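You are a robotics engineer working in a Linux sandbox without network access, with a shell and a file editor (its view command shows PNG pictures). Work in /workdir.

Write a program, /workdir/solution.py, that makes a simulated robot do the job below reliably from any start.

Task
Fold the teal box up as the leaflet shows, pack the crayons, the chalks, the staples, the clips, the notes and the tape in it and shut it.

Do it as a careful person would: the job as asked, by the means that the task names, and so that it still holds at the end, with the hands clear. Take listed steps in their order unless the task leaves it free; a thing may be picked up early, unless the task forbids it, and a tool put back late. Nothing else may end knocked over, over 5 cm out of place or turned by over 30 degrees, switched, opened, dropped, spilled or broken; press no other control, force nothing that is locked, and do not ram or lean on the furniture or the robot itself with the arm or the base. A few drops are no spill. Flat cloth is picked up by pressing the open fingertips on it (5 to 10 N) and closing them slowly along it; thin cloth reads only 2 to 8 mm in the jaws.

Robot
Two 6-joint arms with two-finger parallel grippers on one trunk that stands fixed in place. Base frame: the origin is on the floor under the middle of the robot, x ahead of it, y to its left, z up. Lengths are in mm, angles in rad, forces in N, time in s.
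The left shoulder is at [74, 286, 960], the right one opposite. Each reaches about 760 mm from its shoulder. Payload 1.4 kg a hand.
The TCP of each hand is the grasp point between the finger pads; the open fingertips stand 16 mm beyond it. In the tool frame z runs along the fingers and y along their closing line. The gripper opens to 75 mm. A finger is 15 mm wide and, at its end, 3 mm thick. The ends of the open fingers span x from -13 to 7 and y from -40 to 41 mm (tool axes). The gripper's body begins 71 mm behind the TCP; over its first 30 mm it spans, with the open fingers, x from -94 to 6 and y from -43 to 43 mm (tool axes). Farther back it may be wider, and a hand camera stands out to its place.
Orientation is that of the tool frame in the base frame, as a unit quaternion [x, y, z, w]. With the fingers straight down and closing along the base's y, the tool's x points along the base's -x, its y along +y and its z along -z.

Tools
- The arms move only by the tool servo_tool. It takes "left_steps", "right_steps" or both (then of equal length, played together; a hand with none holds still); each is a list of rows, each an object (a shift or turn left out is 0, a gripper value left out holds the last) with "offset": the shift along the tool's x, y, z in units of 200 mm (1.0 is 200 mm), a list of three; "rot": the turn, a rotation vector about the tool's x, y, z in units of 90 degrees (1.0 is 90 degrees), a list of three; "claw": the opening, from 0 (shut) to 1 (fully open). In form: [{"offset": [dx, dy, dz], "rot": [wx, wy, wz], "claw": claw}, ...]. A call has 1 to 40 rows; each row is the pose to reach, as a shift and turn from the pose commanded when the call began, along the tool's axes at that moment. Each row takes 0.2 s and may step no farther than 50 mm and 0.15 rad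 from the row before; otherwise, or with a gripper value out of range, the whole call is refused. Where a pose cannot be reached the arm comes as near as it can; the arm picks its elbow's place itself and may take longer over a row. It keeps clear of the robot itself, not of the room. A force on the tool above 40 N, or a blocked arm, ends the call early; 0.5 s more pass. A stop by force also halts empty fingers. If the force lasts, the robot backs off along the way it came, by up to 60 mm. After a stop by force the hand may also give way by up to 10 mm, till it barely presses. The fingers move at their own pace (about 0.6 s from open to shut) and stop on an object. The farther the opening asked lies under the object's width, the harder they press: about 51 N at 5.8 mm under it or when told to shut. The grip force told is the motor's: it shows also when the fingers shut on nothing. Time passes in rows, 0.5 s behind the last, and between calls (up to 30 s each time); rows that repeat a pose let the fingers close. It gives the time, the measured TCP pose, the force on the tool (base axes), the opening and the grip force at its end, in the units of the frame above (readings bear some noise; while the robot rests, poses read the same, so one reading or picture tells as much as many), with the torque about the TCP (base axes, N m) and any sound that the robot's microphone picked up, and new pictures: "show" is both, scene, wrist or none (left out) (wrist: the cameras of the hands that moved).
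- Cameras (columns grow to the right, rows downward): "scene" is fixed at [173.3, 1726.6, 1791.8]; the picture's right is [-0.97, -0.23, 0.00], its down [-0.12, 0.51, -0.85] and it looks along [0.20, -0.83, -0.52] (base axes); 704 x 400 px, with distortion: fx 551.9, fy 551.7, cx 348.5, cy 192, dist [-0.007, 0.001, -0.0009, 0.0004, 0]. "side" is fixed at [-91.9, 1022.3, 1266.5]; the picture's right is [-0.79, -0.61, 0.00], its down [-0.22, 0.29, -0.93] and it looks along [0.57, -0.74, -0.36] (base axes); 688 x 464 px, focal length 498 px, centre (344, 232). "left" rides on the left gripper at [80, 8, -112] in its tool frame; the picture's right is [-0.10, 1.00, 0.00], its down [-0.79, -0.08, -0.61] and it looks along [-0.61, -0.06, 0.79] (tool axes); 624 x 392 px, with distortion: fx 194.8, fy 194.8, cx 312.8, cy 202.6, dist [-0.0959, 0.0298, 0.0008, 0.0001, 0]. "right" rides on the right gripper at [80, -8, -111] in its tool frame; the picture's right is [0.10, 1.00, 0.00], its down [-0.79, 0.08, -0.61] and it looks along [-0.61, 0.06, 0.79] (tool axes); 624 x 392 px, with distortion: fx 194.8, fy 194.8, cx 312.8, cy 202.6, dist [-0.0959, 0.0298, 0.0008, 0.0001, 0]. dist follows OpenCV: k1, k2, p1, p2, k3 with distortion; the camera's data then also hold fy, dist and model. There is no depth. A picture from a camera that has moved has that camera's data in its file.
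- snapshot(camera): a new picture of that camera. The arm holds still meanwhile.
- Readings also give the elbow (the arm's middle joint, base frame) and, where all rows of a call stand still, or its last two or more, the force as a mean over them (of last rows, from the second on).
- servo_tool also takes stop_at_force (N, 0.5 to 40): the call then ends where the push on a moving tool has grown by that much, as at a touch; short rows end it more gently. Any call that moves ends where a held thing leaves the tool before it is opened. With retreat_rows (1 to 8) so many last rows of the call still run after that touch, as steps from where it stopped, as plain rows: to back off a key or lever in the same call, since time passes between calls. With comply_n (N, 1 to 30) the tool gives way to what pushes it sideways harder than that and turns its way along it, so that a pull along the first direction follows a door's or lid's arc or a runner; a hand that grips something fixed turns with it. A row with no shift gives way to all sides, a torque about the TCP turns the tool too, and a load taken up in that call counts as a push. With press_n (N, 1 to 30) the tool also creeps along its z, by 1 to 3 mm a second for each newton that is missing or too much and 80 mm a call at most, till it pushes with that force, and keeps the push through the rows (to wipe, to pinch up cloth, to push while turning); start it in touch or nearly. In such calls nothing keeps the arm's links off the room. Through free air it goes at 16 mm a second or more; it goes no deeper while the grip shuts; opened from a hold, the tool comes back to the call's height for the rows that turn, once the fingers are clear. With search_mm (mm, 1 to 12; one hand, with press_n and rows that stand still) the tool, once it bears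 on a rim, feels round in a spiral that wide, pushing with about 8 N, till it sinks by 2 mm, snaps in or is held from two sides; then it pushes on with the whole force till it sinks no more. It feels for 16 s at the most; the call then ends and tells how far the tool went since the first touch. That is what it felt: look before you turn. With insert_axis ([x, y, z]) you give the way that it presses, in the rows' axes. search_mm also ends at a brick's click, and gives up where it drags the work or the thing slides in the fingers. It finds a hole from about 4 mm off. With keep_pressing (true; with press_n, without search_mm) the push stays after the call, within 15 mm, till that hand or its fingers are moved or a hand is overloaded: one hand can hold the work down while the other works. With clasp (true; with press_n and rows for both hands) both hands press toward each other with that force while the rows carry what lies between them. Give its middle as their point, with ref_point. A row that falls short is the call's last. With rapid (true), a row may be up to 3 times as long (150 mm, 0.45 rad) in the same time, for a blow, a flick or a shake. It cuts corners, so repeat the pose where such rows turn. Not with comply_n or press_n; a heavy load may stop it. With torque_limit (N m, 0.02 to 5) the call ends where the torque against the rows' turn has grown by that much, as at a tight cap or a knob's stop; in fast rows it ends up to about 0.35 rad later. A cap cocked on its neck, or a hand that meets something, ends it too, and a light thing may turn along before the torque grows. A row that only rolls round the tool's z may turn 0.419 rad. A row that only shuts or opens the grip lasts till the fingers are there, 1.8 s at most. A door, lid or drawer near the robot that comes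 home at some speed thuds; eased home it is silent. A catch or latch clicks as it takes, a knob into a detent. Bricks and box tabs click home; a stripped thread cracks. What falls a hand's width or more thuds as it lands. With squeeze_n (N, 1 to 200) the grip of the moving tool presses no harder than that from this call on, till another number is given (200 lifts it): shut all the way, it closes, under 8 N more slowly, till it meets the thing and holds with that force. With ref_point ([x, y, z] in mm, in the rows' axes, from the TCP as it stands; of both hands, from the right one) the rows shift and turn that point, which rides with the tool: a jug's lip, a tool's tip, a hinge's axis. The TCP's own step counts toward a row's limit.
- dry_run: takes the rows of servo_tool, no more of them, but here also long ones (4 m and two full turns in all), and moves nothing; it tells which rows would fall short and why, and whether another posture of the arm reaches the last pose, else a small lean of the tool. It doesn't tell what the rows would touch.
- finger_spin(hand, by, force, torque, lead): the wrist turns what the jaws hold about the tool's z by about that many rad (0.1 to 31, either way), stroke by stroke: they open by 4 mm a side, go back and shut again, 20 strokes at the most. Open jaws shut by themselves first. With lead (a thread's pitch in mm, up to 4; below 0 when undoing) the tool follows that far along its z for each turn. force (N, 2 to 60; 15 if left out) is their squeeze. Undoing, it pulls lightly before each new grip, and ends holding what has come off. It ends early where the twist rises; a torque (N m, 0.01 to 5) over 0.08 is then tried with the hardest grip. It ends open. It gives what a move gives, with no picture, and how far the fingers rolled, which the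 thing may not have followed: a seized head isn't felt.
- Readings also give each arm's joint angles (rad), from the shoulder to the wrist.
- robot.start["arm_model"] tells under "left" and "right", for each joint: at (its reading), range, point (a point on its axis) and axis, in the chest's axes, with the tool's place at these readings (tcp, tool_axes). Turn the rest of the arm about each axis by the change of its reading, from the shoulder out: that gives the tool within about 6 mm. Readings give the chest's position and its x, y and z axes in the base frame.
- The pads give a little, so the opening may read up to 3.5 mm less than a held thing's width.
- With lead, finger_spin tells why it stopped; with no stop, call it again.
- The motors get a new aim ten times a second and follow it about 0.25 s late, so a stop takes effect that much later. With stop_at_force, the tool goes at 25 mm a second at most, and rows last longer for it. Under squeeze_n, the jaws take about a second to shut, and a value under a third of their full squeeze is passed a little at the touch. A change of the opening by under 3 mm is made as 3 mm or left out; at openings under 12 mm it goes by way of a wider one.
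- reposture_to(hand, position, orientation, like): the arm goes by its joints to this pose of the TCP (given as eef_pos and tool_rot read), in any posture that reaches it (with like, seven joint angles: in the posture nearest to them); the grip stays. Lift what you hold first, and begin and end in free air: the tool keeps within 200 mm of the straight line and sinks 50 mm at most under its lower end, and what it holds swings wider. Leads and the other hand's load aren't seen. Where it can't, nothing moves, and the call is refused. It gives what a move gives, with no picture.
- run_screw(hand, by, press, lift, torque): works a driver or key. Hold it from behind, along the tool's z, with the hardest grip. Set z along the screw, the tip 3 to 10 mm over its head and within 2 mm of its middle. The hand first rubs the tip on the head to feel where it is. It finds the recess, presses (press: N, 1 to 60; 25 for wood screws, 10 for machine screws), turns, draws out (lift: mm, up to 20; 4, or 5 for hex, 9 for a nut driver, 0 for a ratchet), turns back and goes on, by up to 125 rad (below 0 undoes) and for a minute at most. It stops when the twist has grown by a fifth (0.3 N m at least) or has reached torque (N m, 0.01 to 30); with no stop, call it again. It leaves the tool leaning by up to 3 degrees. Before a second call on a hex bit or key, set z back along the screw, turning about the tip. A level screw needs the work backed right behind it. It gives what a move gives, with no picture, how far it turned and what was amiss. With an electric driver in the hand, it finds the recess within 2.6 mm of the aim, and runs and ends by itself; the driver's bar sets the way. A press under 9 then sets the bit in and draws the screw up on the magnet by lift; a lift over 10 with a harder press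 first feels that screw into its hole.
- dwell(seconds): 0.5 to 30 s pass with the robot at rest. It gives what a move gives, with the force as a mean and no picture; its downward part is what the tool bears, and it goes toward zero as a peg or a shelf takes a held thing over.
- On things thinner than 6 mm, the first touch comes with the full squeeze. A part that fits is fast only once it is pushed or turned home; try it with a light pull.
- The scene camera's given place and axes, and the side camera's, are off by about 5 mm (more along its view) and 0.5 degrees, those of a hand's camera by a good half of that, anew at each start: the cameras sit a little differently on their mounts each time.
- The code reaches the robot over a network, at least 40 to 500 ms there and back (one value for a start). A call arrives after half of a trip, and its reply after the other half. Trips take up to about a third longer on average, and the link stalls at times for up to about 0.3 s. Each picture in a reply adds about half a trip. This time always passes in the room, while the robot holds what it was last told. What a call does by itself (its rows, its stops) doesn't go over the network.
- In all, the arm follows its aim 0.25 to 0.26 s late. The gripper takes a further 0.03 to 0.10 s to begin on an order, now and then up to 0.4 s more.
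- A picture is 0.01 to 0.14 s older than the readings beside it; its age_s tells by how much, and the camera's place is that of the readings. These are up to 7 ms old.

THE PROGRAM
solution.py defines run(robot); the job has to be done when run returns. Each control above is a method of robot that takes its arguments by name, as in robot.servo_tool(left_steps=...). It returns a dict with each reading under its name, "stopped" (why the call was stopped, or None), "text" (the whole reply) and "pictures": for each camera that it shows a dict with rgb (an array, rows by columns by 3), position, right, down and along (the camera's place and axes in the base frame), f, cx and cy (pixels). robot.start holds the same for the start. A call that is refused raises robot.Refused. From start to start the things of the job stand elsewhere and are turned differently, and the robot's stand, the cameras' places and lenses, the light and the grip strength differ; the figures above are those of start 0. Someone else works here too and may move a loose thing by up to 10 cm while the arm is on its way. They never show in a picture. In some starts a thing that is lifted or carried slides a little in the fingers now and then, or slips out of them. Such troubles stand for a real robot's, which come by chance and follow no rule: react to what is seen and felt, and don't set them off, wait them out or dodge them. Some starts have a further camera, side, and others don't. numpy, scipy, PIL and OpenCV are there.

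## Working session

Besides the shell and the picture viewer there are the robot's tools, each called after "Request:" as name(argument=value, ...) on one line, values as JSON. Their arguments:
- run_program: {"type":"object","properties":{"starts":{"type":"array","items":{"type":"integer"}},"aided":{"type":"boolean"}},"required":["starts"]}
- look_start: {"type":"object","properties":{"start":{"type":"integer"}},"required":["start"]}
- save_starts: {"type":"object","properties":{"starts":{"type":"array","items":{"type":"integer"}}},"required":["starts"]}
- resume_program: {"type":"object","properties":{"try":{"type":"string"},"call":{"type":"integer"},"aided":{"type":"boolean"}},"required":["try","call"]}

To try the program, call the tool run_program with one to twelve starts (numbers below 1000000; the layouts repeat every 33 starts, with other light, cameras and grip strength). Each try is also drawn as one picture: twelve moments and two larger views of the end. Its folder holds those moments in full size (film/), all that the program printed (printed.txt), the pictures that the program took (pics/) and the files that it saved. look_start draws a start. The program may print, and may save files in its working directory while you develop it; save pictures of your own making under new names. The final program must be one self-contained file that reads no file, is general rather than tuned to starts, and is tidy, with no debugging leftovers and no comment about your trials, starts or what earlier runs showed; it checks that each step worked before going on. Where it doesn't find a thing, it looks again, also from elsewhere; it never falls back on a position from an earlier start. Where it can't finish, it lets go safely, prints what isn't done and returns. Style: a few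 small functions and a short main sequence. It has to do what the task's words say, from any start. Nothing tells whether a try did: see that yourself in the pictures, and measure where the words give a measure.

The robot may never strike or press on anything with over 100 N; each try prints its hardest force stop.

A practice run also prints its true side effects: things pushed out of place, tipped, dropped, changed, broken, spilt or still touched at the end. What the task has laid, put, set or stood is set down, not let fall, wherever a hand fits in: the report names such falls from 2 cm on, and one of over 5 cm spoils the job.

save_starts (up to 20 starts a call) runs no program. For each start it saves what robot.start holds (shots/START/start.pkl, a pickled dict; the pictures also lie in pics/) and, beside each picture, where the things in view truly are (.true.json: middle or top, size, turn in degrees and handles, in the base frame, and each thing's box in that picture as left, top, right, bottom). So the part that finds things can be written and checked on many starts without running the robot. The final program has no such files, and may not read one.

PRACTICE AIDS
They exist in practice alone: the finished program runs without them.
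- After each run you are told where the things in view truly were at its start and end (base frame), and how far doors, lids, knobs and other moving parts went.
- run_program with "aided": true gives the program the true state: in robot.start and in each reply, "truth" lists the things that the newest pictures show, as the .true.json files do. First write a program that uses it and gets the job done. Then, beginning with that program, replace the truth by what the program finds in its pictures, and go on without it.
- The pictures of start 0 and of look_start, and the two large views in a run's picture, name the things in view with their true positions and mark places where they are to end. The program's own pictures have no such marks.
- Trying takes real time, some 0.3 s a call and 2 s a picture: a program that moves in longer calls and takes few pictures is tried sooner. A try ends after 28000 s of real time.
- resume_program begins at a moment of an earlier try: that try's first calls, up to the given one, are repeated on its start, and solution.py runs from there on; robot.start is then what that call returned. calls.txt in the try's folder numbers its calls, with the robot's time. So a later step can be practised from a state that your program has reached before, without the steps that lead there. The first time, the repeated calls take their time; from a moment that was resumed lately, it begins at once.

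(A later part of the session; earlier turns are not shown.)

```bash
cd /workdir; for s in 24 4 26 47 12 33 50 63 42 7 25 31; do d=runs/094_start$s; echo "== $s"; grep -E '^[0-9]+ (roll|tip) ' $d/log.txt | head -6 | cut -c1-200; done
```

```text
== 24
352 tip l [ 96.  -80.8  34.6] F [0.3 1.5 7.7] o 1.9 rs:88 rfe:87 fw:69 wt:1 rbe:-45 iw:1 bw:-1 lfe:85 box 426,248,812 156 t69
373 roll l [ 32.4 -69.1  64.4] F [ 0.3 -7.1  2.6] o 54.4 wt:44 iw:12 fw:91 rfe:108 lbe:-43 ls:82 lfe:98 box 391,197,741 165 t0
375 roll l [ 37.  -51.1  35.4] F [-2.2 -0.4  6.2] o 55.0 wt:97 iw:12 fw:91 rfe:93 lbe:-43 ls:91 rs:92 box 391,196,741 165 t0
377 roll l [ 43.7 -44.7  21.7] F [-0.9  1.9  4.3] o 55.4 iw:18 fw:90 wt:98 rfe:91 lbe:-43 ls:91 rs:92 box 391,197,741 165 t0
382 roll l [ 45.6 -52.2   8.3] F [-1.  -1.1  5.5] o 28.5 iw:58 fw:88 rfe:90 wt:98 lbe:-43 ls:91 rs:92 box 391,197,741 164 t0
384 roll l [ 40.8 -64.7   9.5] F [3.5 3.  7.3] o 8.6 fw:90 iw:109 rfe:90 wt:71 lbe:-43 ls:91 rs:92 box 393,199,741 162 t0
== 4
355 tip l [100.6 -79.1  31.9] F [-0.1  1.2  7.1] o 2.0 rs:86 rfe:87 fw:68 wt:1 rbe:-45 iw:1 bw:-1 lfe:85 box 412,373,811 166 t68
376 roll l [ 24.8 -69.   61.6] F [-3.4 -7.8  1.3] o 54.7 wt:54 iw:11 fw:91 rfe:108 lfe:98 rs:91 rbe:-45 box 398,324,741 171 t0
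378 roll l [ 26.1 -58.7  36.9] F [-1.2 -2.3  5. ] o 55.1 wt:88 iw:16 fw:91 rfe:90 rs:92 lfe:90 rbe:-45 box 398,324,741 171 t0
380 roll l [ 34.6 -57.7  20.5] F [-2.3 -2.9 -0.1] o 55.3 fw:70 wt:43 rfe:89 iw:6 rs:92 lfe:88 rbe:-45 box 398,324,741 171 t0
385 roll l [ 36.4 -66.1  10.7] F [ 0.4 -3.5  5.6] o 28.4 fw:68 rfe:89 wt:50 iw:8 rs:92 lfe:88 ls:90 box 397,314,741 171 t0
387 roll l [ 37.9 -69.9  19.9] F [ 2.   0.5 13.1] o 6.5 fw:80 wt:18 rfe:89 iw:2 rs:92 lfe:89 ls:90 box 397,314,741 171 t0
== 26
264 tip l [104.2 -79.3  18.9] F [-2.8  2.1  6.2] o 2.1 rfe:87 rs:87 fw:69 wt:2 iw:1 rbe:-37 bw:-1 lfe:86 box 390,313,811 -20 t69
295 roll l [ 31.  -63.1  62. ] F [ 0.3 -6.7  2.3] o 54.6 wt:41 iw:12 fw:93 rfe:122 lbe:-39 ls:82 lfe:116 box 347,355,741 151 t0
297 roll l [ 30.8 -58.9  48.5] F [ 0.8 -6.7 16.2] o 55.0 wt:68 iw:12 fw:93 rfe:121 lbe:-39 ls:82 lfe:118 box 347,355,741 151 t0
299 roll l [ 32.  -60.1  49. ] F [ 1.3 -3.8 18.6] o 55.0 wt:69 iw:12 fw:93 rfe:120 lbe:-39 ls:83 lfe:118 box 347,355,741 151 t0
350 roll l [ 26.7 -38.6  56.8] F [ -1.4 -10.7  -1. ] o 72.8 iw:1 wt:45 fw:90 bw:1 rfe:90 lbe:-30 ls:87 rs:92 box 404,119,743 147 t1
352 roll l [ 27.4 -57.3  38.8] F [-1.4 -4.7  9. ] o 49.9 iw:10 wt:77 fw:69 rfe:89 lbe:-30 ls:87 rs:92 box 403,119,741 147 t0
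== 47
341 tip r [-96.8 -86.4  19.8] F [-2.4  0.5  4.5] o 2.1 lfe:87 ls:88 fw:66 wt:2 iw:1 lbe:-45 bw:-1 rfe:86 box 459,75,810 33 t67
373 roll l [ 28.2 -67.7  63.7] F [-0.9 -7.4  2.8] o 54.6 wt:40 iw:12 fw:92 rfe:110 lbe:-45 ls:83 lfe:112 box 395,255,741 166 t0
375 roll l [ 28.  -63.1  48.7] F [ 2.7 -4.9 15.1] o 54.9 wt:70 iw:14 fw:92 rfe:111 lbe:-45 ls:84 lfe:112 box 395,255,741 166 t0
377 roll l [ 28.2 -64.5  42.6] F [ 1.7 -4.9 17.8] o 54.9 wt:87 fw:91 iw:13 rfe:109 lbe:-45 ls:92 lfe:109 box 395,255,741 166 t0
379 roll l [ 30.4 -52.4  40.5] F [ 5.8 -0.6 33.2] o 30.3 wt:87 iw:14 fw:91 rfe:108 lbe:-45 ls:92 rs:92 box 395,255,741 166 t0
411 roll l [ 31.1 -34.6  57.5] F [-0.1 -7.7 -1.7] o 72.3 iw:2 wt:47 fw:90 rfe:90 lbe:-45 ls:91 rs:92 box 389,231,742 172 t1
== 12
298 tip l [108.6 -77.9  20.3] F [1.8 2.9 5.9] o 2.0 rfe:88 rs:88 fw:70 wt:1 iw:1 rbe:-44 bw:-1 lfe:86 box 428,418,811 -144 t70
329 roll l [ 23.4 -64.8  61.2] F [-0.7 -7.6  2. ] o 54.7 wt:46 iw:12 fw:92 rfe:118 lbe:-43 ls:82 lfe:106 box 334,343,741 159 t0
331 roll l [ 22.  -59.5  46. ] F [ 0.8 -5.4 11.7] o 54.9 wt:62 iw:22 fw:92 rfe:112 lbe:-43 ls:84 lfe:106 box 334,343,741 159 t0
333 roll l [ 22.  -60.3  44.5] F [-0.7 -4.4 14.4] o 54.9 wt:64 iw:27 fw:92 rfe:108 lbe:-43 ls:85 lfe:106 box 334,343,741 159 t0
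335 roll l [ 22.6 -55.3  13.6] F [ 0.2 -0.9  6.5] o 30.2 iw:48 fw:90 wt:98 rfe:90 lbe:-43 ls:90 lfe:90 box 334,343,741 159 t0
337 roll l [ 23.5 -67.3  14.8] F [2.1 3.  4.2] o 8.6 iw:110 fw:90 wt:70 rfe:90 lbe:-43 ls:90 lfe:90 box 334,343,741 159 t0
== 33
385 tip l [ 98.4 -81.6  32.5] F [0.2 0.8 6.8] o 2.1 rs:88 rfe:87 fw:68 wt:1 rbe:-45 iw:1 bw:-1 lfe:85 box 392,322,812 168 t68
406 roll l [ 27.9 -68.1  64. ] F [-0.7 -6.8  3. ] o 54.6 wt:42 iw:12 fw:91 rfe:105 lbe:-43 ls:82 lfe:97 box 369,265,741 174 t0
408 roll l [ 26.8 -53.6  35.7] F [-0.4 -0.6  3.2] o 55.2 wt:95 iw:9 fw:90 rfe:90 lbe:-43 ls:90 lfe:90 box 369,265,741 174 t0
410 roll l [ 28.3 -52.5  28.1] F [ 0.2 -1.1  5.6] o 55.2 wt:99 iw:17 fw:91 rfe:90 lbe:-43 ls:90 lfe:90 box 369,265,741 174 t0
412 roll l [ 29.2 -54.5  11. ] F [-0.   0.4  5.3] o 28.2 iw:55 fw:90 wt:98 rfe:90 lbe:-43 ls:90 lfe:90 box 369,265,741 174 t0
414 roll l [ 28.8 -66.6  10.7] F [3.2 2.7 2.8] o 8.7 fw:90 iw:109 wt:72 rfe:90 lbe:-43 ls:90 lfe:90 box 369,267,741 173 t0
== 50
290 tip l [-103.4  -81.4   19.4] F [3.9 0.3 4.8] o 2.1 lfe:87 ls:86 fw:68 wt:2 iw:1 lbe:-45 bw:-1 rfe:86 box 398,312,810 -175 t68
311 roll l [ 23.9 -66.4  65. ] F [ 0.2 -5.5  2.4] o 54.5 wt:42 iw:12 fw:92 rfe:100 ls:85 lbe:-45 lfe:107 box 396,258,741 -176 t0
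313 roll l [ 23.1 -59.6  46.2] F [-0.1 -3.5  8.4] o 54.7 wt:66 iw:20 fw:91 rfe:102 ls:85 lbe:-45 lfe:103 box 396,258,741 -176 t0
315 roll l [ 23.7 -60.4  41.8] F [-1.9 -4.1 15.3] o 54.9 wt:62 iw:36 fw:91 rfe:101 ls:86 lbe:-45 lfe:102 box 396,258,741 -176 t0
317 roll l [ 30.1 -54.4  16.5] F [-0.2 -1.5  7. ] o 30.2 iw:47 fw:90 wt:98 rfe:90 ls:90 lbe:-45 rs:90 box 396,258,741 -176 t0
319 roll l [ 29.8 -65.5  16.6] F [0.1 1.7 8.4] o 9.3 iw:109 fw:90 wt:70 rfe:90 ls:90 lbe:-45 lfe:90 box 396,258,741 -176 t0
== 63
344 tip l [100.4 -78.2  39.7] F [ 0.6  0.1 10.5] o 2.2 rs:87 rfe:87 fw:70 wt:1 rbe:-36 iw:1 bw:-1 lfe:86 box 418,300,813 161 t70
365 roll l [ 33.5 -70.   64.1] F [-0.5 -6.8  3.6] o 54.6 wt:38 iw:12 fw:91 lbe:-44 rfe:108 ls:82 lfe:98 box 391,237,741 168 t0
367 roll l [ 32.5 -60.1  40.4] F [ 0.2 -2.7  7.2] o 55.0 wt:96 fw:91 iw:10 rfe:91 lbe:-44 ls:90 lfe:91 box 391,237,741 168 t0
369 roll l [ 36.  -49.7  24.6] F [-1.2 -0.3  3.9] o 55.0 wt:98 iw:21 fw:91 rfe:90 lbe:-44 ls:90 lfe:90 box 391,237,741 168 t0
371 roll l [ 39.  -54.6   7.2] F [-0.6  1.1  3.2] o 29.0 iw:57 fw:90 wt:98 rfe:90 lbe:-44 ls:90 lfe:90 box 392,238,741 168 t0
373 roll l [ 32.9 -67.3   7.9] F [1.  0.7 1.6] o 8.6 fw:90 iw:110 wt:70 rfe:90 lbe:-44 ls:90 lfe:90 box 394,239,741 166 t0
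== 42
321 tip l [-109.1  -78.4   22.1] F [-2.   0.8  8.1] o 2.1 lfe:88 ls:90 fw:70 wt:2 iw:1 lbe:-45 bw:-1 rfe:86 box 480,384,811 0 t70
363 roll l [ 29.6 -64.3  58.4] F [-0.9 -7.2  3.6] o 54.6 wt:51 iw:12 fw:92 rfe:99 lbe:-45 ls:89 lfe:112 box 442,226,741 139 t0
365 roll l [ 30.6 -63.   45.7] F [ 0.3 -3.8 13.2] o 54.9 wt:65 iw:27 fw:91 rfe:99 lbe:-45 ls:89 lfe:104 box 442,226,741 139 t0
367 roll l [ 30.6 -64.   43.6] F [ 0.5 -4.1 12. ] o 55.0 wt:78 fw:91 iw:28 rfe:99 lbe:-45 ls:89 lfe:99 box 442,226,741 139 t0
372 roll l [ 41.6 -50.5   4.3] F [ 0.4 -0.1 11.5] o 29.4 iw:55 fw:88 wt:97 rfe:90 lbe:-45 ls:90 rs:90 box 442,226,741 139 t0
374 roll l [ 40.3 -55.9   5.3] F [2.4 1.4 5.1] o 18.2 iw:88 fw:89 wt:79 rfe:90 lbe:-45 ls:90 rs:90 box 442,226,741 139 t0
== 7
273 tip l [-106.7  -79.2   17.6] F [0.3 1.8 5. ] o 2.2 lfe:87 ls:86 fw:69 wt:1 iw:1 lbe:-45 bw:-1 rfe:88 box 291,310,811 -129 t69
304 roll l [ 21.5 -65.2  62.7] F [-0.9 -6.1  1.2] o 54.8 iw:11 wt:49 fw:91 rfe:105 lfe:99 rs:86 box 349,343,741 171 t0
306 roll l [ 19.8 -59.9  37.3] F [ 0.1 -4.5  6.2] o 55.0 wt:82 iw:16 fw:91 rfe:98 lfe:98 rs:88 ls:89 box 349,343,741 171 t0
308 roll l [ 20.1 -57.5  26.2] F [-1.4 -1.8  3.7] o 55.1 wt:98 iw:15 fw:91 rfe:92 lfe:92 rs:90 ls:90 box 349,342,741 171 t0
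310 roll l [ 19.5 -61.5  13.3] F [ 0.6 -0.1  7.8] o 28.3 iw:50 fw:91 wt:98 rfe:91 lfe:90 rs:90 ls:90 box 349,342,741 171 t0
312 roll l [ 19.7 -72.   14.4] F [2.3 1.6 6.8] o 8.6 iw:111 fw:90 wt:69 rfe:90 lfe:90 rs:90 ls:90 box 349,342,741 171 t0
== 25
265 tip l [101.5 -76.7  36.3] F [ 1.2 -0.5  8.8] o 2.1 rs:86 rfe:87 fw:69 wt:1 rbe:-34 iw:1 bw:-1 lfe:86 box 443,285,811 161 t69
286 roll l [ 32.5 -64.6  62.1] F [-1.3 -5.3  3.1] o 54.7 wt:45 iw:12 fw:91 rfe:102 lbe:-44 ls:82 lfe:96 box 417,226,741 167 t0
288 roll l [ 32.  -59.8  41.5] F [ 0.  -3.9  8.3] o 54.9 wt:84 fw:91 iw:13 rfe:96 lbe:-44 ls:89 lfe:98 box 417,226,741 167 t0
290 roll l [ 33.3 -55.5  29.9] F [-0.2 -1.3  7.2] o 55.2 wt:98 fw:91 iw:18 rfe:93 lbe:-44 ls:91 lfe:93 box 417,226,741 167 t0
292 roll l [ 44.  -51.8   4.9] F [-1.3  0.3  5.4] o 28.8 iw:57 fw:89 wt:98 rfe:90 lbe:-44 ls:91 rs:91 box 417,226,741 167 t0
294 roll l [ 38.9 -65.3   5.3] F [2.7 2.9 3.9] o 9.0 fw:90 iw:109 wt:72 rfe:90 lbe:-44 ls:91 rs:91 box 419,228,741 165 t0
== 31
293 tip l [-103.6  -77.    19.7] F [3.5 2.7 5. ] o 2.1 lfe:86 ls:83 fw:69 wt:2 iw:1 lbe:-45 bw:-1 rfe:86 box 376,234,811 -172 t69
314 roll l [ 23.9 -71.1  63.6] F [ 1.1 -6.1  2.7] o 54.6 wt:42 iw:12 fw:92 rfe:112 lbe:-44 ls:83 lfe:110 box 382,181,741 -171 t0
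316 roll l [ 23.7 -64.9  47.8] F [-1.1 -5.1 12.5] o 54.7 wt:67 iw:14 fw:92 rfe:112 lbe:-44 ls:84 lfe:111 box 382,181,741 -171 t0
318 roll l [ 23.6 -65.6  42.5] F [ 1.1 -5.2 14.4] o 54.8 wt:80 iw:16 fw:92 rfe:111 lbe:-44 ls:90 lfe:111 box 382,181,741 -171 t0
320 roll l [ 24.7 -57.3  36.8] F [-0.9 -2.5 26.4] o 32.6 wt:84 iw:26 fw:91 rfe:103 lbe:-44 ls:92 lfe:103 box 382,181,741 -171 t0
322 roll l [ 24.4 -69.3  21.8] F [-2.8  1.  15.6] o 8.6 iw:111 wt:69 fw:90 rfe:90 lbe:-44 ls:92 lfe:90 box 382,181,741 -171 t0
```

```bash
cd /workdir; for s in 24 4 26 47 12 33 50 63 42 7 25 31; do d=runs/094_start$s; echo "== $s"; grep -E 'nudge|#### [0-9]+ (pack|seek)' $d/log.txt | cut -c1-170; done; cat src/c_things.py
```

```text
== 24
#### 725 pack_all
#### 735 pack crayons
#### 757 pack clips
#### 780 pack chalks
#### 802 pack staples
#### 821 pack notes
#### 840 pack tape
== 4
== 26
== 47
== 12
#### 649 pack_all
#### 659 pack crayons
#### 678 pack clips
#### 700 pack notes
#### 722 pack chalks
#### 744 pack staples
#### 766 pack tape
== 33
#### 976 pack_all
#### 986 pack crayons
#### 1006 pack clips
#### 1025 pack notes
#### 1044 pack chalks
#### 1066 pack staples
#### 1099 pack tape
== 50
#### 644 pack_all
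#### 654 pack clips
#### 674 pack notes
#### 693 pack staples
#### 715 pack tape
#### 734 pack crayons
#### 754 pack chalks
   right choose nudge 1 [  0. -40.   6.] [ 0. 36.  0.] pitch 15 [-0.  -0.3]
764 nudged r [ 137.1 -340.1   14.3] F [ 4.  -1.6 -0.1] o 0.0 rfe:90 lf:70 fw:90 wt:77 iw:102 rs:90 lfe:90 box 366,21,741 14 t0
== 63
#### 736 pack_all
#### 746 pack clips
#### 772 pack notes
#### 795 pack tape
#### 818 pack chalks
   right choose nudge 10 [  0. -47.   6.] [ 0. 76.  0.] pitch 35 [-0.   0.6]
828 nudged r [ 340.6 -159.7   27.2] F [3.  0.1 1. ] o 0.0 rfe:90 rs:90 lf:71 llw:103 rbe:80 fw:90 wt:78 box 357,46,741 -8 t0
   right choose nudge 11 [  0. -54.   6.] [ 0. 76.  0.] pitch 40 [-0.   0.6]
839 nudged r [ 322.  -166.2   13. ] F [ 2.5  0.9 -0.6] o 0.0 rfe:90 rs:90 lf:71 llw:103 fw:90 wt:78 iw:101 box 357,46,741 -8 t0
#### 862 pack staples
   right choose nudge 13 [  0. -42.   6.] [ 0. 56.  0.] pitch 40 [-0.   0.6]
869 nudged r [270.1 -43.6  12.4] F [ 2.4  1.4 -1.8] o 0.0 rs:90 rfe:90 rbe:80 iw:101 fw:90 wt:78 rlw:103 box 356,46,741 -9 t0
#### 892 pack crayons
   right choose nudge 347 [  0. -15.  18.] [ 0. 76.  0.] pitch 50 [-0.   0.8]
899 nudged r [302.7 -54.1   9.9] F [1.  0.3 4.4] o 0.0 rs:90 rfe:90 rbe:80 iw:101 fw:90 wt:78 rlw:103 box 356,47,741 -9 t0
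   right choose nudge 287 [  0. -15.  18.] [ 0. 76.  0.] pitch 50 [-0.  -0.8]
913 nudged r [311.7 -55.7  10. ] F [2.6 0.9 4.3] o 0.0 rs:90 rfe:90 rbe:80 iw:101 fw:90 wt:78 lf:71 box 356,47,741 -9 t0
   right choose nudge 333 [  0. -15.  18.] [ 0. 76.  0.] pitch 55 [-0.  -0.8]
924 nudged r [311.6 -54.6  10.8] F [ 1.4 -0.3  4.3] o 0.0 rs:90 rfe:90 rbe:80 iw:101 fw:90 wt:78 lf:71 box 356,47,741 -9 t0
#### 943 seek crayons
   right choose nudge 379 [  0. -15.  18.] [ 0. 76.  0.] pitch 45 [-0.   0.7]
   right choose nudge 253 [  0. -15.  18.] [ 0. 76.  0.] pitch 45 [-0.  -0.7]
#### 969 seek crayons
   right choose nudge 366 [  0. -15.  18.] [ 0. 76.  0.] pitch 45 [-0.   0.7]
#### 1005 seek crayons
   right choose nudge 349 [  0. -15.  18.] [ 0. 76.  0.] pitch 45 [-0.  -0.7]
#### 1028 seek crayons
   right choose nudge 366 [  0. -15.  18.] [ 0. 76.  0.] pitch 45 [-0.   0.7]
   right choose nudge 250 [  0. -15.  18.] [ 0. 76.  0.] pitch 45 [-0.  -0.7]
#### 1054 seek crayons
#### 1077 seek crayons
   right choose nudge 63 [  0. -56.   6.] [ 0. 76.  0.] pitch 50 [-0.   0.8]
1107 nudged r [320.3 -77.6   2.2] F [ 3.  -0.2 -1.2] o 0.0 rs:90 rfe:90 rbe:80 llw:103 lf:71 fw:90 iw:101 box 372,73,741 -8 t0
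   right choose nudge 11 [  0. -49.   6.] [ 0. 56.  0.] pitch 40 [-0.   0.6]
1121 nudged r [267.6 -62.6   2.4] F [ 6.   2.5 -1.4] o 0.0 rs:90 rfe:90 rbe:80 iw:101 fw:90 wt:78 llw:103 box 372,73,741 -8 t0
   left choose nudge 8 [ 0. 36.  6.] [ -0. -36.  -0.] pitch 20 [-0.  -0.3]
1136 nudged l [270.5 -19.3   7.7] F [3.3 0.2 0.1] o 0.0 rs:90 rfe:90 rbe:80 rlw:103 iw:101 fw:90 wt:78 box 372,73,741 -8 t0
== 42
#### 767 pack_all
#### 777 pack tape
#### 796 pack chalks
#### 816 pack crayons
   right choose nudge 38 [28.5  0.  18. ] [-56.  -0.  -0.] pitch 50 [-0.   0.8]
823 nudged r [ 186.  -417.5   22.6] F [1.  0.7 5.2] o 0.0 llw:103 lf:69 lbe:83 rlw:103 bw:26 rfe:90 box 437,213,741 8 t0
   right choose nudge 37 [28.5  0.  18. ] [-36.  -0.  -0.] pitch 45 [-0.  -0.7]
834 nudged r [ 209.5 -418.1   24.1] F [4.8 0.3 3.1] o 0.0 llw:103 lf:69 lbe:83 rlw:103 bw:26 box 437,213,741 8 t0
   right choose nudge 34 [28.5  0.  18. ] [-76.  -0.  -0.] pitch 45 [-0.   0.7]
848 nudged r [ 154.2 -421.7   23. ] F [3.7 1.  4.5] o 0.0 llw:103 lf:69 lbe:83 rlw:103 bw:26 rfe:90 box 437,213,741 8 t0
#### 874 pack clips
#### 915 pack staples
   right choose nudge 38 [22.  0. 17.] [-76.  -0.  -0.] pitch 50 [-0.   0.8]
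922 nudged r [ 302.2 -158.4    7.6] F [2.7 0.3 3.2] o 0.0 rfe:90 rs:90 llw:103 fw:89 wt:86 iw:94 lf:69 box 409,162,741 -21 t0
   right choose nudge 37 [22.  0. 17.] [-56.  -0.  -0.] pitch 45 [-0.  -0.7]
936 nudged r [ 333.1 -144.    24.2] F [3.  1.2 4.3] o 0.0 rfe:90 llw:103 rs:90 lf:69 rbe:84 fw:89 wt:86 box 409,162,741 -21 t0
   right choose nudge 37 [22.  0. 17.] [-56.  -0.  -0.] pitch 45 [-0.  -0.7]
950 nudged r [ 319.9 -151.9   24.4] F [2.2 1.9 5.1] o 0.0 rfe:90 rs:90 llw:103 lf:69 fw:89 wt:86 iw:94 box 409,162,741 -21 t0
#### 988 pack notes
   left choose nudge 39 [16.  0. 18.] [-76.  -0.  -0.] pitch 50 [-0.   0.8]
996 nudged l [277.9 -43.5  15.4] F [ 3.3 -0.4  3.6] o 0.0 rs:89 rfe:90 rbe:84 iw:94 fw:89 wt:86 rlw:103 box 429,194,741 -36 t0
   left choose nudge 44 [16.  0. 18.] [-76.  -0.  -0.] pitch 50 [-0.   0.8]
1007 nudged l [277.8 -40.8  15. ] F [1.4 0.7 5.2] o 0.0 rs:89 rfe:90 rbe:84 iw:94 fw:89 wt:86 rlw:103 box 429,194,741 -36 t0
   left choose nudge 43 [16.  0. 18.] [-76.  -0.  -0.] pitch 50 [-0.  -0.8]
1018 nudged l [275.2 -35.8  14.2] F [0.6 0.2 4.9] o 0.0 rs:89 rfe:90 rbe:84 iw:94 fw:89 wt:86 rlw:103 box 429,194,741 -36 t0
#### 1022 seek notes
#### 1045 seek notes
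   left choose nudge 13 [57.  0.  6.] [-56.  -0.  -0.] pitch 50 [-0.  -0.8]
   left choose nudge 39 [16.  0. 18.] [-76.  -0.  -0.] pitch 50 [-0.   0.8]
#### 1071 seek notes
   left choose nudge 13 [  0. -57.   6.] [ 0. 56.  0.] pitch 50 [-0.  -0.8]
#### 1107 seek notes
   left choose nudge 12 [50.  0.  6.] [-56.  -0.  -0.] pitch 45 [-0.  -0.7]
   left choose nudge 40 [16.  0. 18.] [-76.  -0.  -0.] pitch 50 [-0.   0.8]
#### 1133 seek notes
   left choose nudge 16 [57.  0.  6.] [-56.  -0.  -0.] pitch 50 [-0.  -0.8]
#### 1159 seek notes
   left choose nudge 12 [50.  0.  6.] [-56.  -0.  -0.] pitch 45 [-0.  -0.7]
   left choose nudge 40 [16.  0. 18.] [-76.  -0.  -0.] pitch 50 [0.  0.8]
#### 1185 seek notes
   left choose nudge 12 [50.  0.  6.] [-56.  -0.  -0.] pitch 45 [-0.  -0.7]
#### 1211 seek notes
== 7
#### 667 pack_all
#### 677 pack crayons
#### 696 pack clips
#### 718 pack notes
#### 740 pack chalks
#### 762 pack staples
#### 781 pack tape
== 25
#### 603 pack_all
#### 613 pack crayons
#### 633 pack staples
#### 652 pack clips
#### 671 pack tape
#### 693 pack notes
#### 715 pack chalks
== 31
#### 648 pack_all
#### 658 pack crayons
#### 681 pack clips
#### 700 pack notes
#### 722 pack chalks
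#### 741 pack staples
#### 760 pack tape
# ---------------------------------------------------------------- the things to pack and how they are seen

# A thing's frame lies in the middle of its bottom, with x along its length.  They go into the box in three stacks.
Thing = collections.namedtuple('Thing', 'size hue stack')
THINGS = {'crayons': Thing((75, 48, 18), 20, -60), 'clips': Thing((56, 38, 18), 0, 0), 'notes': Thing((50, 50, 18), 51, 60),
          'chalks': Thing((75, 44, 18), 267, -60), 'staples': Thing((62, 34, 17), 224, 0), 'tape': Thing((43, 43, 18), 339, 60)}
BOARD, GRIP = TABLE + 12, 20


def corners_of(name):
    length, width, height = THINGS[name].size
    rim = np.array(cos_sin(np.arange(0, 360, 15))).T if name == 'tape' else np.array([(1, 1), (1, -1), (-1, -1), (-1, 1)])
    return np.array([(x * length / 2, y * width / 2, z) for x, y in rim for z in (0, height)])


def top_of(name):
    """Points all over a thing's top."""
    grid = np.mgrid[-1:1:9j, -1:1:7j].reshape(2, -1).T
    grid /= np.maximum(norm(grid, axis=1, keepdims=True) * (name == 'tape'), 1)
    return np.c_[grid / 2, np.ones(len(grid))] * THINGS[name].size


def patches(view, name):
    """The outlines of the patches of a thing's colour."""
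    off = abs(wrap(view.hue - THINGS[name].hue))
    mask = np.uint8((off < (5.5 if name == 'notes' else 9)) & (view.colour > 0.25) & (view.value > 0.22))
    mask = cv2.morphologyEx(mask, cv2.MORPH_OPEN, np.ones((2, 2), np.uint8), anchor=(0, 0))
    count, parts = cv2.connectedComponents(cv2.dilate(mask, np.ones((7, 7), np.uint8)))
    found = [np.argwhere((parts == part) & (mask > 0))[:, ::-1] for part in range(1, count)]
    return [cv2.convexHull(np.int32(pixels))[:, 0] for pixels in found if len(pixels) >= 40]


def fit_thing(view, name, patch, level):
    """The frame of a thing standing at this level that fits a patch best, and by how many mm it misses."""
    directions, rays = np.array(cos_sin(np.arange(0, 360, 10))), view.rays(patch)
    towards = unit(unit(rays).mean(0))
    facing = rot(unit(np.cross(Z, towards)) * np.arccos(towards[2]))
    middle = view.on_plane([patch.mean(0)], level + 9)[0]
    distance = norm(middle - view.pose[:3, 3])

    def extents(points):
        points = points @ facing
        return distance * (points[:, :2] / points[:, 2:] @ directions).max(0)

    def frame_of(x):
        return shift(x[0], x[1], level) @ turn(Z, x[2])

    def misses(x):
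        return extents(apply(inv(view.pose) @ frame_of(x), corners_of(name))) - extents(rays)

    best = min((least_squares(misses, [*middle[:2], yaw], max_nfev=12) for yaw in (0, 60, 120)), key=lambda fit: fit.cost)
    return np.sqrt(np.mean(best.fun ** 2)), frame_of(best.x)


def locate(views, name, level):
    """The frame of a thing that stands at this level, by the view that shows it best, or None."""
    fits = [fit_thing(view, name, patch, level) for view in views for patch in patches(view, name)
            if norm(view.on_plane([patch.mean(0)], level)[0] - [450, 0, TABLE]) < 600]
    miss, frame = min(fits, key=lambda fit: fit[0], default=(np.inf, None))
    trace(None, None, f'locate {name} {miss:.1f} {None if frame is None else place_of(frame).round()} {np.sort([f[0] for f in fits])[:5]}')
    return frame if miss < 7 else None
```

```bash
cd /workdir; sed -n '/#### 816 pack crayons/,/#### 1071 seek/p' runs/094_start42/log.txt | grep -v ' see[lr] ok' | cut -c1-200; ls runs/094_start42 | head -5; ls runs/094_start42 | grep -v -E '^(k_|m_|st_)'
```

```text
#### 816 pack crayons
   right choose nudge 38 [28.5  0.  18. ] [-56.  -0.  -0.] pitch 50 [-0.   0.8]
   locate crayons 1.6 [ 710. -149.   11.] [1.6]
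823 nudged r [ 186.  -417.5   22.6] F [1.  0.7 5.2] o 0.0 llw:103 lf:69 lbe:83 rlw:103 bw:26 rfe:90 box 437,213,741 8 t0
   locate crayons 2.2 [ 705. -151.    9.] [2.2]
   right choose nudge 37 [28.5  0.  18. ] [-36.  -0.  -0.] pitch 45 [-0.  -0.7]
   locate crayons 0.5 [ 712. -152.   11.] [0.5]
834 nudged r [ 209.5 -418.1   24.1] F [4.8 0.3 3.1] o 0.0 llw:103 lf:69 lbe:83 rlw:103 bw:26 box 437,213,741 8 t0
   locate crayons 0.8 [ 702. -154.   11.] [0.8]
   locate crayons 0.9 [ 703. -157.   11.] [0.9]
   right choose nudge 34 [28.5  0.  18. ] [-76.  -0.  -0.] pitch 45 [-0.   0.7]
   locate crayons 1.6 [ 698. -154.   10.] [1.6]
848 nudged r [ 154.2 -421.7   23. ] F [3.7 1.  4.5] o 0.0 llw:103 lf:69 lbe:83 rlw:103 bw:26 rfe:90 box 437,213,741 8 t0
   locate crayons 1.5 [ 634. -165.   11.] [1.5]
   locate crayons 1.7 [ 633. -163.   11.] [1.7]
   right choose 33
   locate crayons 1.5 [ 633. -166.   10.] [1.5]
861 touch [-4.3 -4.3 -4.5] r [ 137.7 -423.6    9.8] F [-3.3  1.   6.5] o 72.0 llw:103 lf:69 lbe:83 rlw:103 bw:26 rfe:90 box 437,213,741 8 t0
870 set [-3.3 -1.2 -0.4] r [-63.3  14.   26.3] F [-2.2 -3.4  4.2] o 47.6 ls:90 lbe:83 lfe:90 iw:94 wt:86 fw:89 bw:26 rfe:90 box 437,213,741 8 t0
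== 874 
#### 874 pack clips
   left arrange 646 -> [426. 225. -36.] [ 82. 943.] hops [(np.int32(0), 4)]
   left arrange 162 -> [404. 169. -19.] [88. 79.] hops [(np.int32(0), 3)]
   right choose 105
   locate clips 1.7 [584. -87.  11.] [1.7]
902 touch [-6.  -0.5 -4.2] r [ 259.5 -179.8    8.8] F [-2.5 -2.3  7.4] o 61.5 rfe:90 rs:90 llw:103 fw:89 wt:86 iw:94 rbe:84 box 409,162,741 -21 t0
911 set [-2.  -3.9 -1.1] r [-2.  11.2  7.6] F [-1.1 -1.8  5.1] o 37.5 iw:94 fw:89 wt:86 bw:27 lfe:90 ls:90 rfe:90 rs:90 box 409,162,741 -21 t0
== 915 
#### 915 pack staples
   right choose nudge 38 [22.  0. 17.] [-76.  -0.  -0.] pitch 50 [-0.   0.8]
   locate staples 2.0 [692. -65.  10.] [2.]
922 nudged r [ 302.2 -158.4    7.6] F [2.7 0.3 3.2] o 0.0 rfe:90 rs:90 llw:103 fw:89 wt:86 iw:94 lf:69 box 409,162,741 -21 t0
   locate staples 2.4 [684. -63.   9.] [2.4]
   right choose nudge 37 [22.  0. 17.] [-56.  -0.  -0.] pitch 45 [-0.  -0.7]
   locate staples 1.3 [694. -65.  11.] [1.3]
   locate staples 1.2 [695. -68.  11.] [1.2]
936 nudged r [ 333.1 -144.    24.2] F [3.  1.2 4.3] o 0.0 rfe:90 llw:103 rs:90 lf:69 rbe:84 fw:89 wt:86 box 409,162,741 -21 t0
   locate staples 1.2 [680. -68.  11.] [1.2]
   locate staples 1.3 [681. -71.  11.] [1.3]
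   right choose nudge 37 [22.  0. 17.] [-56.  -0.  -0.] pitch 45 [-0.  -0.7]
   locate staples 1.5 [680. -71.  10.] [1.5]
950 nudged r [ 319.9 -151.9   24.4] F [2.2 1.9 5.1] o 0.0 rfe:90 rs:90 llw:103 lf:69 fw:89 wt:86 iw:94 box 409,162,741 -21 t0
   locate staples 1.8 [661. -74.  12.] [1.8]
   locate staples 1.3 [662. -76.   9.] [1.3]
   left arrange 124 -> [423. 203. -35.] [ 42. 746.] hops [(np.int32(0), 3)]
   right choose 57
   locate staples 1.7 [657. -76.   9.] [1.7]
975 touch [-3.2 -0.6 -3.4] r [354.5 -97.6   6.7] F [-1.1 -0.3  5.5] o 58.0 rs:89 rfe:90 llw:103 rbe:84 ls:90 lbe:83 box 429,194,741 -36 t0
984 set [ 1.3 -2.4 -2.2] r [ 1.3 12.7 24.5] F [ 0.1 -6.3  4.2] o 33.7 iw:94 wt:86 fw:89 bw:27 rs:89 rfe:90 rbe:84 ls:90 box 429,194,741 -36 t0
== 988 
#### 988 pack notes
   left choose nudge 39 [16.  0. 18.] [-76.  -0.  -0.] pitch 50 [-0.   0.8]
   locate notes 1.1 [686.  18.  14.] [1.1]
996 nudged l [277.9 -43.5  15.4] F [ 3.3 -0.4  3.6] o 0.0 rs:89 rfe:90 rbe:84 iw:94 fw:89 wt:86 rlw:103 box 429,194,741 -36 t0
   locate notes 1.1 [686.  21. 101.] [1.1]
   left choose nudge 44 [16.  0. 18.] [-76.  -0.  -0.] pitch 50 [-0.   0.8]
   locate notes 1.6 [687.  22.  15.] [1.6]
1007 nudged l [277.8 -40.8  15. ] F [1.4 0.7 5.2] o 0.0 rs:89 rfe:90 rbe:84 iw:94 fw:89 wt:86 rlw:103 box 429,194,741 -36 t0
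   locate notes 1.0 [685.  20. 102.] [1.]
   left choose nudge 43 [16.  0. 18.] [-76.  -0.  -0.] pitch 50 [-0.  -0.8]
   locate notes 1.7 [690.  23.  99.] [1.7]
1018 nudged l [275.2 -35.8  14.2] F [0.6 0.2 4.9] o 0.0 rs:89 rfe:90 rbe:84 iw:94 fw:89 wt:86 rlw:103 box 429,194,741 -36 t0
   locate notes 7.8 [685.  16.   7.] [7.8]
#### 1022 seek notes
   locate notes 2.4 [653.  14. 118.] [2.4 4.1 4.7 5.3]
   left arrange 430 -> [418. 204. -35.] [430. 482.] hops []
   right choose 430
   locate notes 9.3 [671.  21.   5.] [9.3]
#### 1045 seek notes
   locate notes 2.4 [655.  15.  28.] [2.4 4.2 4.8 5.1]
   left choose nudge 13 [57.  0.  6.] [-56.  -0.  -0.] pitch 50 [-0.  -0.8]
   locate notes 6.1 [678.  12.   0.] [6.1]
   left choose nudge 39 [16.  0. 18.] [-76.  -0.  -0.] pitch 50 [-0.   0.8]
   locate notes 14.0 [655.  12.   3.] [14.  19.4]
#### 1071 seek notes
calls.txt
film
film.png
k_003_left.jpg
k_006_left.jpg
calls.txt
film
film.png
log.txt
pics
printed.txt
solution.py
```

```bash
cd /workdir; sed -n '/#### 818 pack chalks/,/1136 nudged/p' runs/094_start63/log.txt | grep -v ' see[lr] ok' | cut -c1-200; cat src/e_map.py
```

```text
#### 818 pack chalks
   right choose nudge 10 [  0. -47.   6.] [ 0. 76.  0.] pitch 35 [-0.   0.6]
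   locate chalks 2.6 [ 681. -160.   75.] [2.6]
   locate chalks 3.2 [ 684. -156.   74.] [3.2]
828 nudged r [ 340.6 -159.7   27.2] F [3.  0.1 1. ] o 0.0 rfe:90 rs:90 lf:71 llw:103 rbe:80 fw:90 wt:78 box 357,46,741 -8 t0
   locate chalks 3.2 [ 665. -152.   74.] [3.2]
   right choose nudge 11 [  0. -54.   6.] [ 0. 76.  0.] pitch 40 [-0.   0.6]
   locate chalks 2.4 [ 669. -157.   75.] [2.4]
839 nudged r [ 322.  -166.2   13. ] F [ 2.5  0.9 -0.6] o 0.0 rfe:90 rs:90 lf:71 llw:103 fw:90 wt:78 iw:101 box 357,46,741 -8 t0
   locate chalks 2.6 [ 602. -133.   72.] [2.6]
   right choose 7
   locate chalks 2.2 [ 606. -137.   72.] [2.2]
849 touch [-3.8 -1.7 -4.4] r [ 279.5 -152.7   12. ] F [-1.  -0.3  6.1] o 68.2 rfe:90 rs:90 fw:90 wt:78 iw:101 rbe:80 lf:71 box 357,46,741 -8 t0
858 set [-2.6 -2.5  0.9] r [-62.6  12.6   9.6] F [ 1.2 -1.4  6.9] o 43.6 ls:90 lfe:90 lbe:77 iw:101 fw:90 wt:78 bw:14 rfe:90 box 357,47,742 -8 t0
== 862 
#### 862 pack staples
   right choose nudge 13 [  0. -42.   6.] [ 0. 56.  0.] pitch 40 [-0.   0.6]
   locate staples 2.0 [624. -30.  75.] [2.]
869 nudged r [270.1 -43.6  12.4] F [ 2.4  1.4 -1.8] o 0.0 rs:90 rfe:90 rbe:80 iw:101 fw:90 wt:78 rlw:103 box 356,46,741 -9 t0
   locate staples 1.9 [573. -13.  74.] [1.9]
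   right choose 17
   locate staples 1.7 [577. -16.  73.] [1.7]
879 touch [-4.8 -2.7 -4.2] r [236.2 -34.4  10.8] F [-4.2 -3.   4.6] o 57.9 rs:90 rfe:90 rbe:80 iw:101 fw:90 wt:78 rlw:103 box 356,46,741 -9 t0
888 set [-2.3  0.   3.8] r [-2.3 15.2 30.5] F [-0.8 -1.8  6.7] o 33.2 iw:101 wt:78 fw:90 bw:14 ls:89 rs:90 lfe:90 rfe:90 box 356,47,741 -9 t0
== 892 
#### 892 pack crayons
   right choose nudge 347 [  0. -15.  18.] [ 0. 76.  0.] pitch 50 [-0.   0.8]
   locate crayons 2.8 [707. -52.  74.] [2.8]
899 nudged r [302.7 -54.1   9.9] F [1.  0.3 4.4] o 0.0 rs:90 rfe:90 rbe:80 iw:101 fw:90 wt:78 rlw:103 box 356,47,741 -9 t0
   locate crayons 1.9 [702. -47.  75.] [1.9]
   right choose nudge 287 [  0. -15.  18.] [ 0. 76.  0.] pitch 50 [-0.  -0.8]
   locate crayons 1.0 [712. -52.  75.] [1.]
   locate crayons 0.8 [715. -56.  74.] [0.8]
913 nudged r [311.7 -55.7  10. ] F [2.6 0.9 4.3] o 0.0 rs:90 rfe:90 rbe:80 iw:101 fw:90 wt:78 lf:71 box 356,47,741 -9 t0
   locate crayons 0.7 [713. -53.  75.] [0.7]
   right choose nudge 333 [  0. -15.  18.] [ 0. 76.  0.] pitch 55 [-0.  -0.8]
   locate crayons 1.0 [714. -56.  73.] [1.]
924 nudged r [311.6 -54.6  10.8] F [ 1.4 -0.3  4.3] o 0.0 rs:90 rfe:90 rbe:80 iw:101 fw:90 wt:78 lf:71 box 356,47,741 -9 t0
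   locate crayons 6.7 [690. -32.  70.] [6.7]
   left arrange 1361 -> [369.  82.  -8.] [1350.   16.] hops [(np.int32(0), 2)]
   right choose 1350
   locate crayons 9.1 [691. -24.  77.] [9.1]
#### 943 seek crayons
   locate crayons 4.1 [682. -49. 101.] [4.1 5.  5.1 5.5]
   right choose nudge 379 [  0. -15.  18.] [ 0. 76.  0.] pitch 45 [-0.   0.7]
   locate crayons 2.9 [688. -43.  79.] [2.9]
   right choose nudge 253 [  0. -15.  18.] [ 0. 76.  0.] pitch 45 [-0.  -0.7]
   locate crayons 7.8 [685. -28.  79.] [7.8]
#### 969 seek crayons
   locate crayons 4.2 [680. -47. 102.] [4.2 4.5 5.1 5.2]
   right choose nudge 366 [  0. -15.  18.] [ 0. 76.  0.] pitch 45 [-0.   0.7]
   locate crayons 2.1 [690. -44.  83.] [2.1]
   locate crayons 2.8 [687. -45.  82.] [2.8]
  ! 997 ['stopped in row 15 (right hand): the arm was blocked (hand on something outside); the commanded pose is now the measured one']
#### 997 recover
   left arrange 1701 -> [366.  80.  -8.] [1701.   16.] hops []
   right choose 1701
   locate crayons 9.7 [687. -24.  80.] [9.7]
#### 1005 seek crayons
   locate crayons 3.6 [691. -50.  89.] [3.6 4.1 4.8 5.2]
   right choose nudge 349 [  0. -15.  18.] [ 0. 76.  0.] pitch 45 [-0.  -0.7]
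   locate crayons 7.9 [682. -31.  79.] [7.9]
#### 1028 seek crayons
   locate crayons 3.9 [679. -49. 102.] [3.9 4.7 5.1 5.3]
   right choose nudge 366 [  0. -15.  18.] [ 0. 76.  0.] pitch 45 [-0.   0.7]
   locate crayons 2.4 [688. -44.  79.] [2.4]
   right choose nudge 250 [  0. -15.  18.] [ 0. 76.  0.] pitch 45 [-0.  -0.7]
   locate crayons 7.8 [683. -30.  79.] [7.8]
#### 1054 seek crayons
   locate crayons 4.3 [692. -50.  60.] [4.3 4.6 5.1 5.3]
   left arrange 1011 -> [366.  80.  -8.] [1011.   16.] hops []
   right choose 1011
   locate crayons 9.0 [693. -26.  74.] [9.]
#### 1077 seek crayons
   locate crayons 4.2 [679. -50.  65.] [4.2 5.1 5.2 6.5]
   right choose nudge 63 [  0. -56.   6.] [ 0. 76.  0.] pitch 50 [-0.   0.8]
   locate crayons 3.6 [690. -44.  79.] [3.6]
   locate crayons 5.7 [698. -46.  76.] [5.7]
1107 nudged r [320.3 -77.6   2.2] F [ 3.  -0.2 -1.2] o 0.0 rs:90 rfe:90 rbe:80 llw:103 lf:71 fw:90 iw:101 box 372,73,741 -8 t0
   locate crayons 1.8 [631. -17.  60.] [1.8]
   locate crayons 1.3 [632. -16.  60.] [1.3]
   right choose nudge 11 [  0. -49.   6.] [ 0. 56.  0.] pitch 40 [-0.   0.6]
   locate crayons 1.5 [633. -19.  61.] [1.5]
1121 nudged r [267.6 -62.6   2.4] F [ 6.   2.5 -1.4] o 0.0 rs:90 rfe:90 rbe:80 iw:101 fw:90 wt:78 llw:103 box 372,73,741 -8 t0
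   locate crayons 1.3 [606.  12.  28.] [1.3]
   left choose nudge 8 [ 0. 36.  6.] [ -0. -36.  -0.] pitch 20 [-0.  -0.3]
   locate crayons 2.6 [625.  11.  28.] [2.6]
   locate crayons 2.7 [628.  14.  28.] [2.7]
1136 nudged l [270.5 -19.3   7.7] F [3.3 0.2 0.1] o 0.0 rs:90 rfe:90 rbe:80 rlw:103 iw:101 fw:90 wt:78 box 372,73,741 -8 t0
# ---------------------------------------------------------------- the table

MAP_CORNER, MAP_CELL, MAP_SHAPE = np.array([0, -600]), 4, (250, 350)
MAP_POINTS = np.dstack([*np.indices(MAP_SHAPE) * MAP_CELL + MAP_CORNER[:, None, None], np.full(MAP_SHAPE, TABLE)])
HAND_SPOTS = [(-44, 0, -185), (-60, 0, -115), (80, 0, -130), (-30, 0, -70)]


def survey(job):
    """Pictures of the whole table, from high above it."""
    views = []
    for arm, looks in ((job.left, ((40, 25), (0, 0), (-15, 30))), (job.right, ((30, 0), (10, 30), (-20, 20)))):
        for yaw, pitch in looks:
            job.travel(arm, pointing(arm.shoulder + apply(turn(Z, yaw), [260 + 3 * pitch, 0, 40]), yaw, pitch), JAWS)
            views.append(job.picture(arm))
        park(job, arm)
    return views


def bare(view):
    """Where a picture shows something like the bare table: grey, bright and smooth."""
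    shade = cv2.GaussianBlur(np.log(view.value + 0.1), (0, 0), 1.2)
    return (view.colour < 0.1) & (view.value > 0.6) & (np.hypot(*np.gradient(shade)) < 0.017)


def poll(views, masks):
    """For each spot of the table, the views' votes for and against its lying in their masks; near ones weigh most."""
    votes = np.zeros(MAP_SHAPE)
    for view, mask in zip(views, masks):
        points = apply(inv(view.pose), MAP_POINTS)
        weight = (unit(points)[..., 2] > 0.45) / norm(points, axis=-1) ** 2
        votes += weight * sample(np.where(mask, 1.0, -1.0) * view.clear, view.project(points), 0)
    return votes


def distances(mask):
    """How far each spot of the table is from those in a mask."""
    return cv2.distanceTransform(np.uint8(~mask), cv2.DIST_L2, 5) * MAP_CELL


def map_table(job, views):
    """Find the table's front edge, and how far each spot is from all that stands round the box and from the leaflet."""
    votes = poll(views, map(bare, views))
    off_card = distances(owners(apply(inv(job.frame), MAP_POINTS).reshape(-1, 3)).reshape(MAP_SHAPE) < 255)
    share = ((votes > 0) & (off_card > 14)).sum(1) / np.maximum(((votes != 0) & (off_card > 14)).sum(1), 20)
    job.edge = MAP_POINTS[np.argmax(np.convolve(share > 0.5, np.ones(10), 'valid') == 10), 0, 0] - MAP_CELL
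    free = (votes > 0) | (off_card <= 14) | (MAP_POINTS[..., 0] < job.edge + 28)
    free = distances(distances(~free) > 28) <= 28
    free = distances(distances(free) > 10) > 10
    parts = cv2.connectedComponents(np.uint8(free), connectivity=4)[1]
    drawings = distances((poll(views, [view.teal for view in views]) > 0) & (off_card > 35) & (MAP_POINTS[..., 0] > job.edge))
    job.clearing, job.airspace = distances(parts != parts[0, 0]), distances((parts != parts[0, 0]) & (drawings < 160))


def on_map(image, points):
    return map_coordinates(image, np.moveaxis(points[..., :2] - MAP_CORNER, -1, 0) / MAP_CELL, order=1, mode='nearest')


def intrusion(job, poses):
    """By how much the hand comes too near to the leaflet, which leans back, in each of these poses."""
    balls = spots_at(poses, HAND_SPOTS)
    return np.maximum([105, 65, 50, 55] - on_map(job.airspace, balls - 0.45 * X * (balls[..., 2:] - TABLE)), 0).max(-1)
```

```bash
cd /workdir; ls runs/094_start42/pics | sed -n '1,3p;$p'; ls runs/094_start42/k_* | awk -F_ '$3>=996 && $3<1030' ; ls runs/094_start63/k_* | awk -F_ '$3>=899 && $3<930'; cat mont.py | head -20; ls shots | head -50 | tr '\n' ' '
```

```text
000_left.json
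000_left.png
000_right.json
997_right.png
runs/094_start42/k_1007_left.jpg
runs/094_start42/k_1018_left.jpg
runs/094_start42/k_996_left.jpg
runs/094_start63/k_899_right.jpg
runs/094_start63/k_913_right.jpg
runs/094_start63/k_924_right.jpg
import sys,glob,cv2,numpy as np
d=(glob.glob('/workdir/runs/'+sys.argv[1])+sorted(glob.glob('/workdir/runs/'+sys.argv[1]+'*'))[-1:])[0]; pat=sys.argv[2] if len(sys.argv)>2 else 'k_*'; n=int(sys.argv[3]) if len(sys.argv)>3 else 3; sc=float(sys.argv[4]) if len(sys.argv)>4 else 1
fs=sorted(sum((glob.glob(d+'/'+p+'.[pj][np]g') for p in pat.split(',')),[])); ims=[cv2.resize(cv2.imread(f),(int(624*sc),int(392*sc)),interpolation=cv2.INTER_AREA if sc<1 else cv2.INTER_CUBIC) for f in fs]
while len(ims)%n: ims.append(ims[0]*0)
cv2.imwrite('/workdir/v/a.png',np.vstack([np.hstack(ims[i:i+n]) for i in range(0,len(ims),n)])); print(d,len(fs))
0 1 10 11 12 13 14 15 16 17 18 19 2 20 21 22 23 24 25 26 27 28 29 3 30 31 32 33 34 35 36 37 38 39 4 5 6 7 8 9 
```

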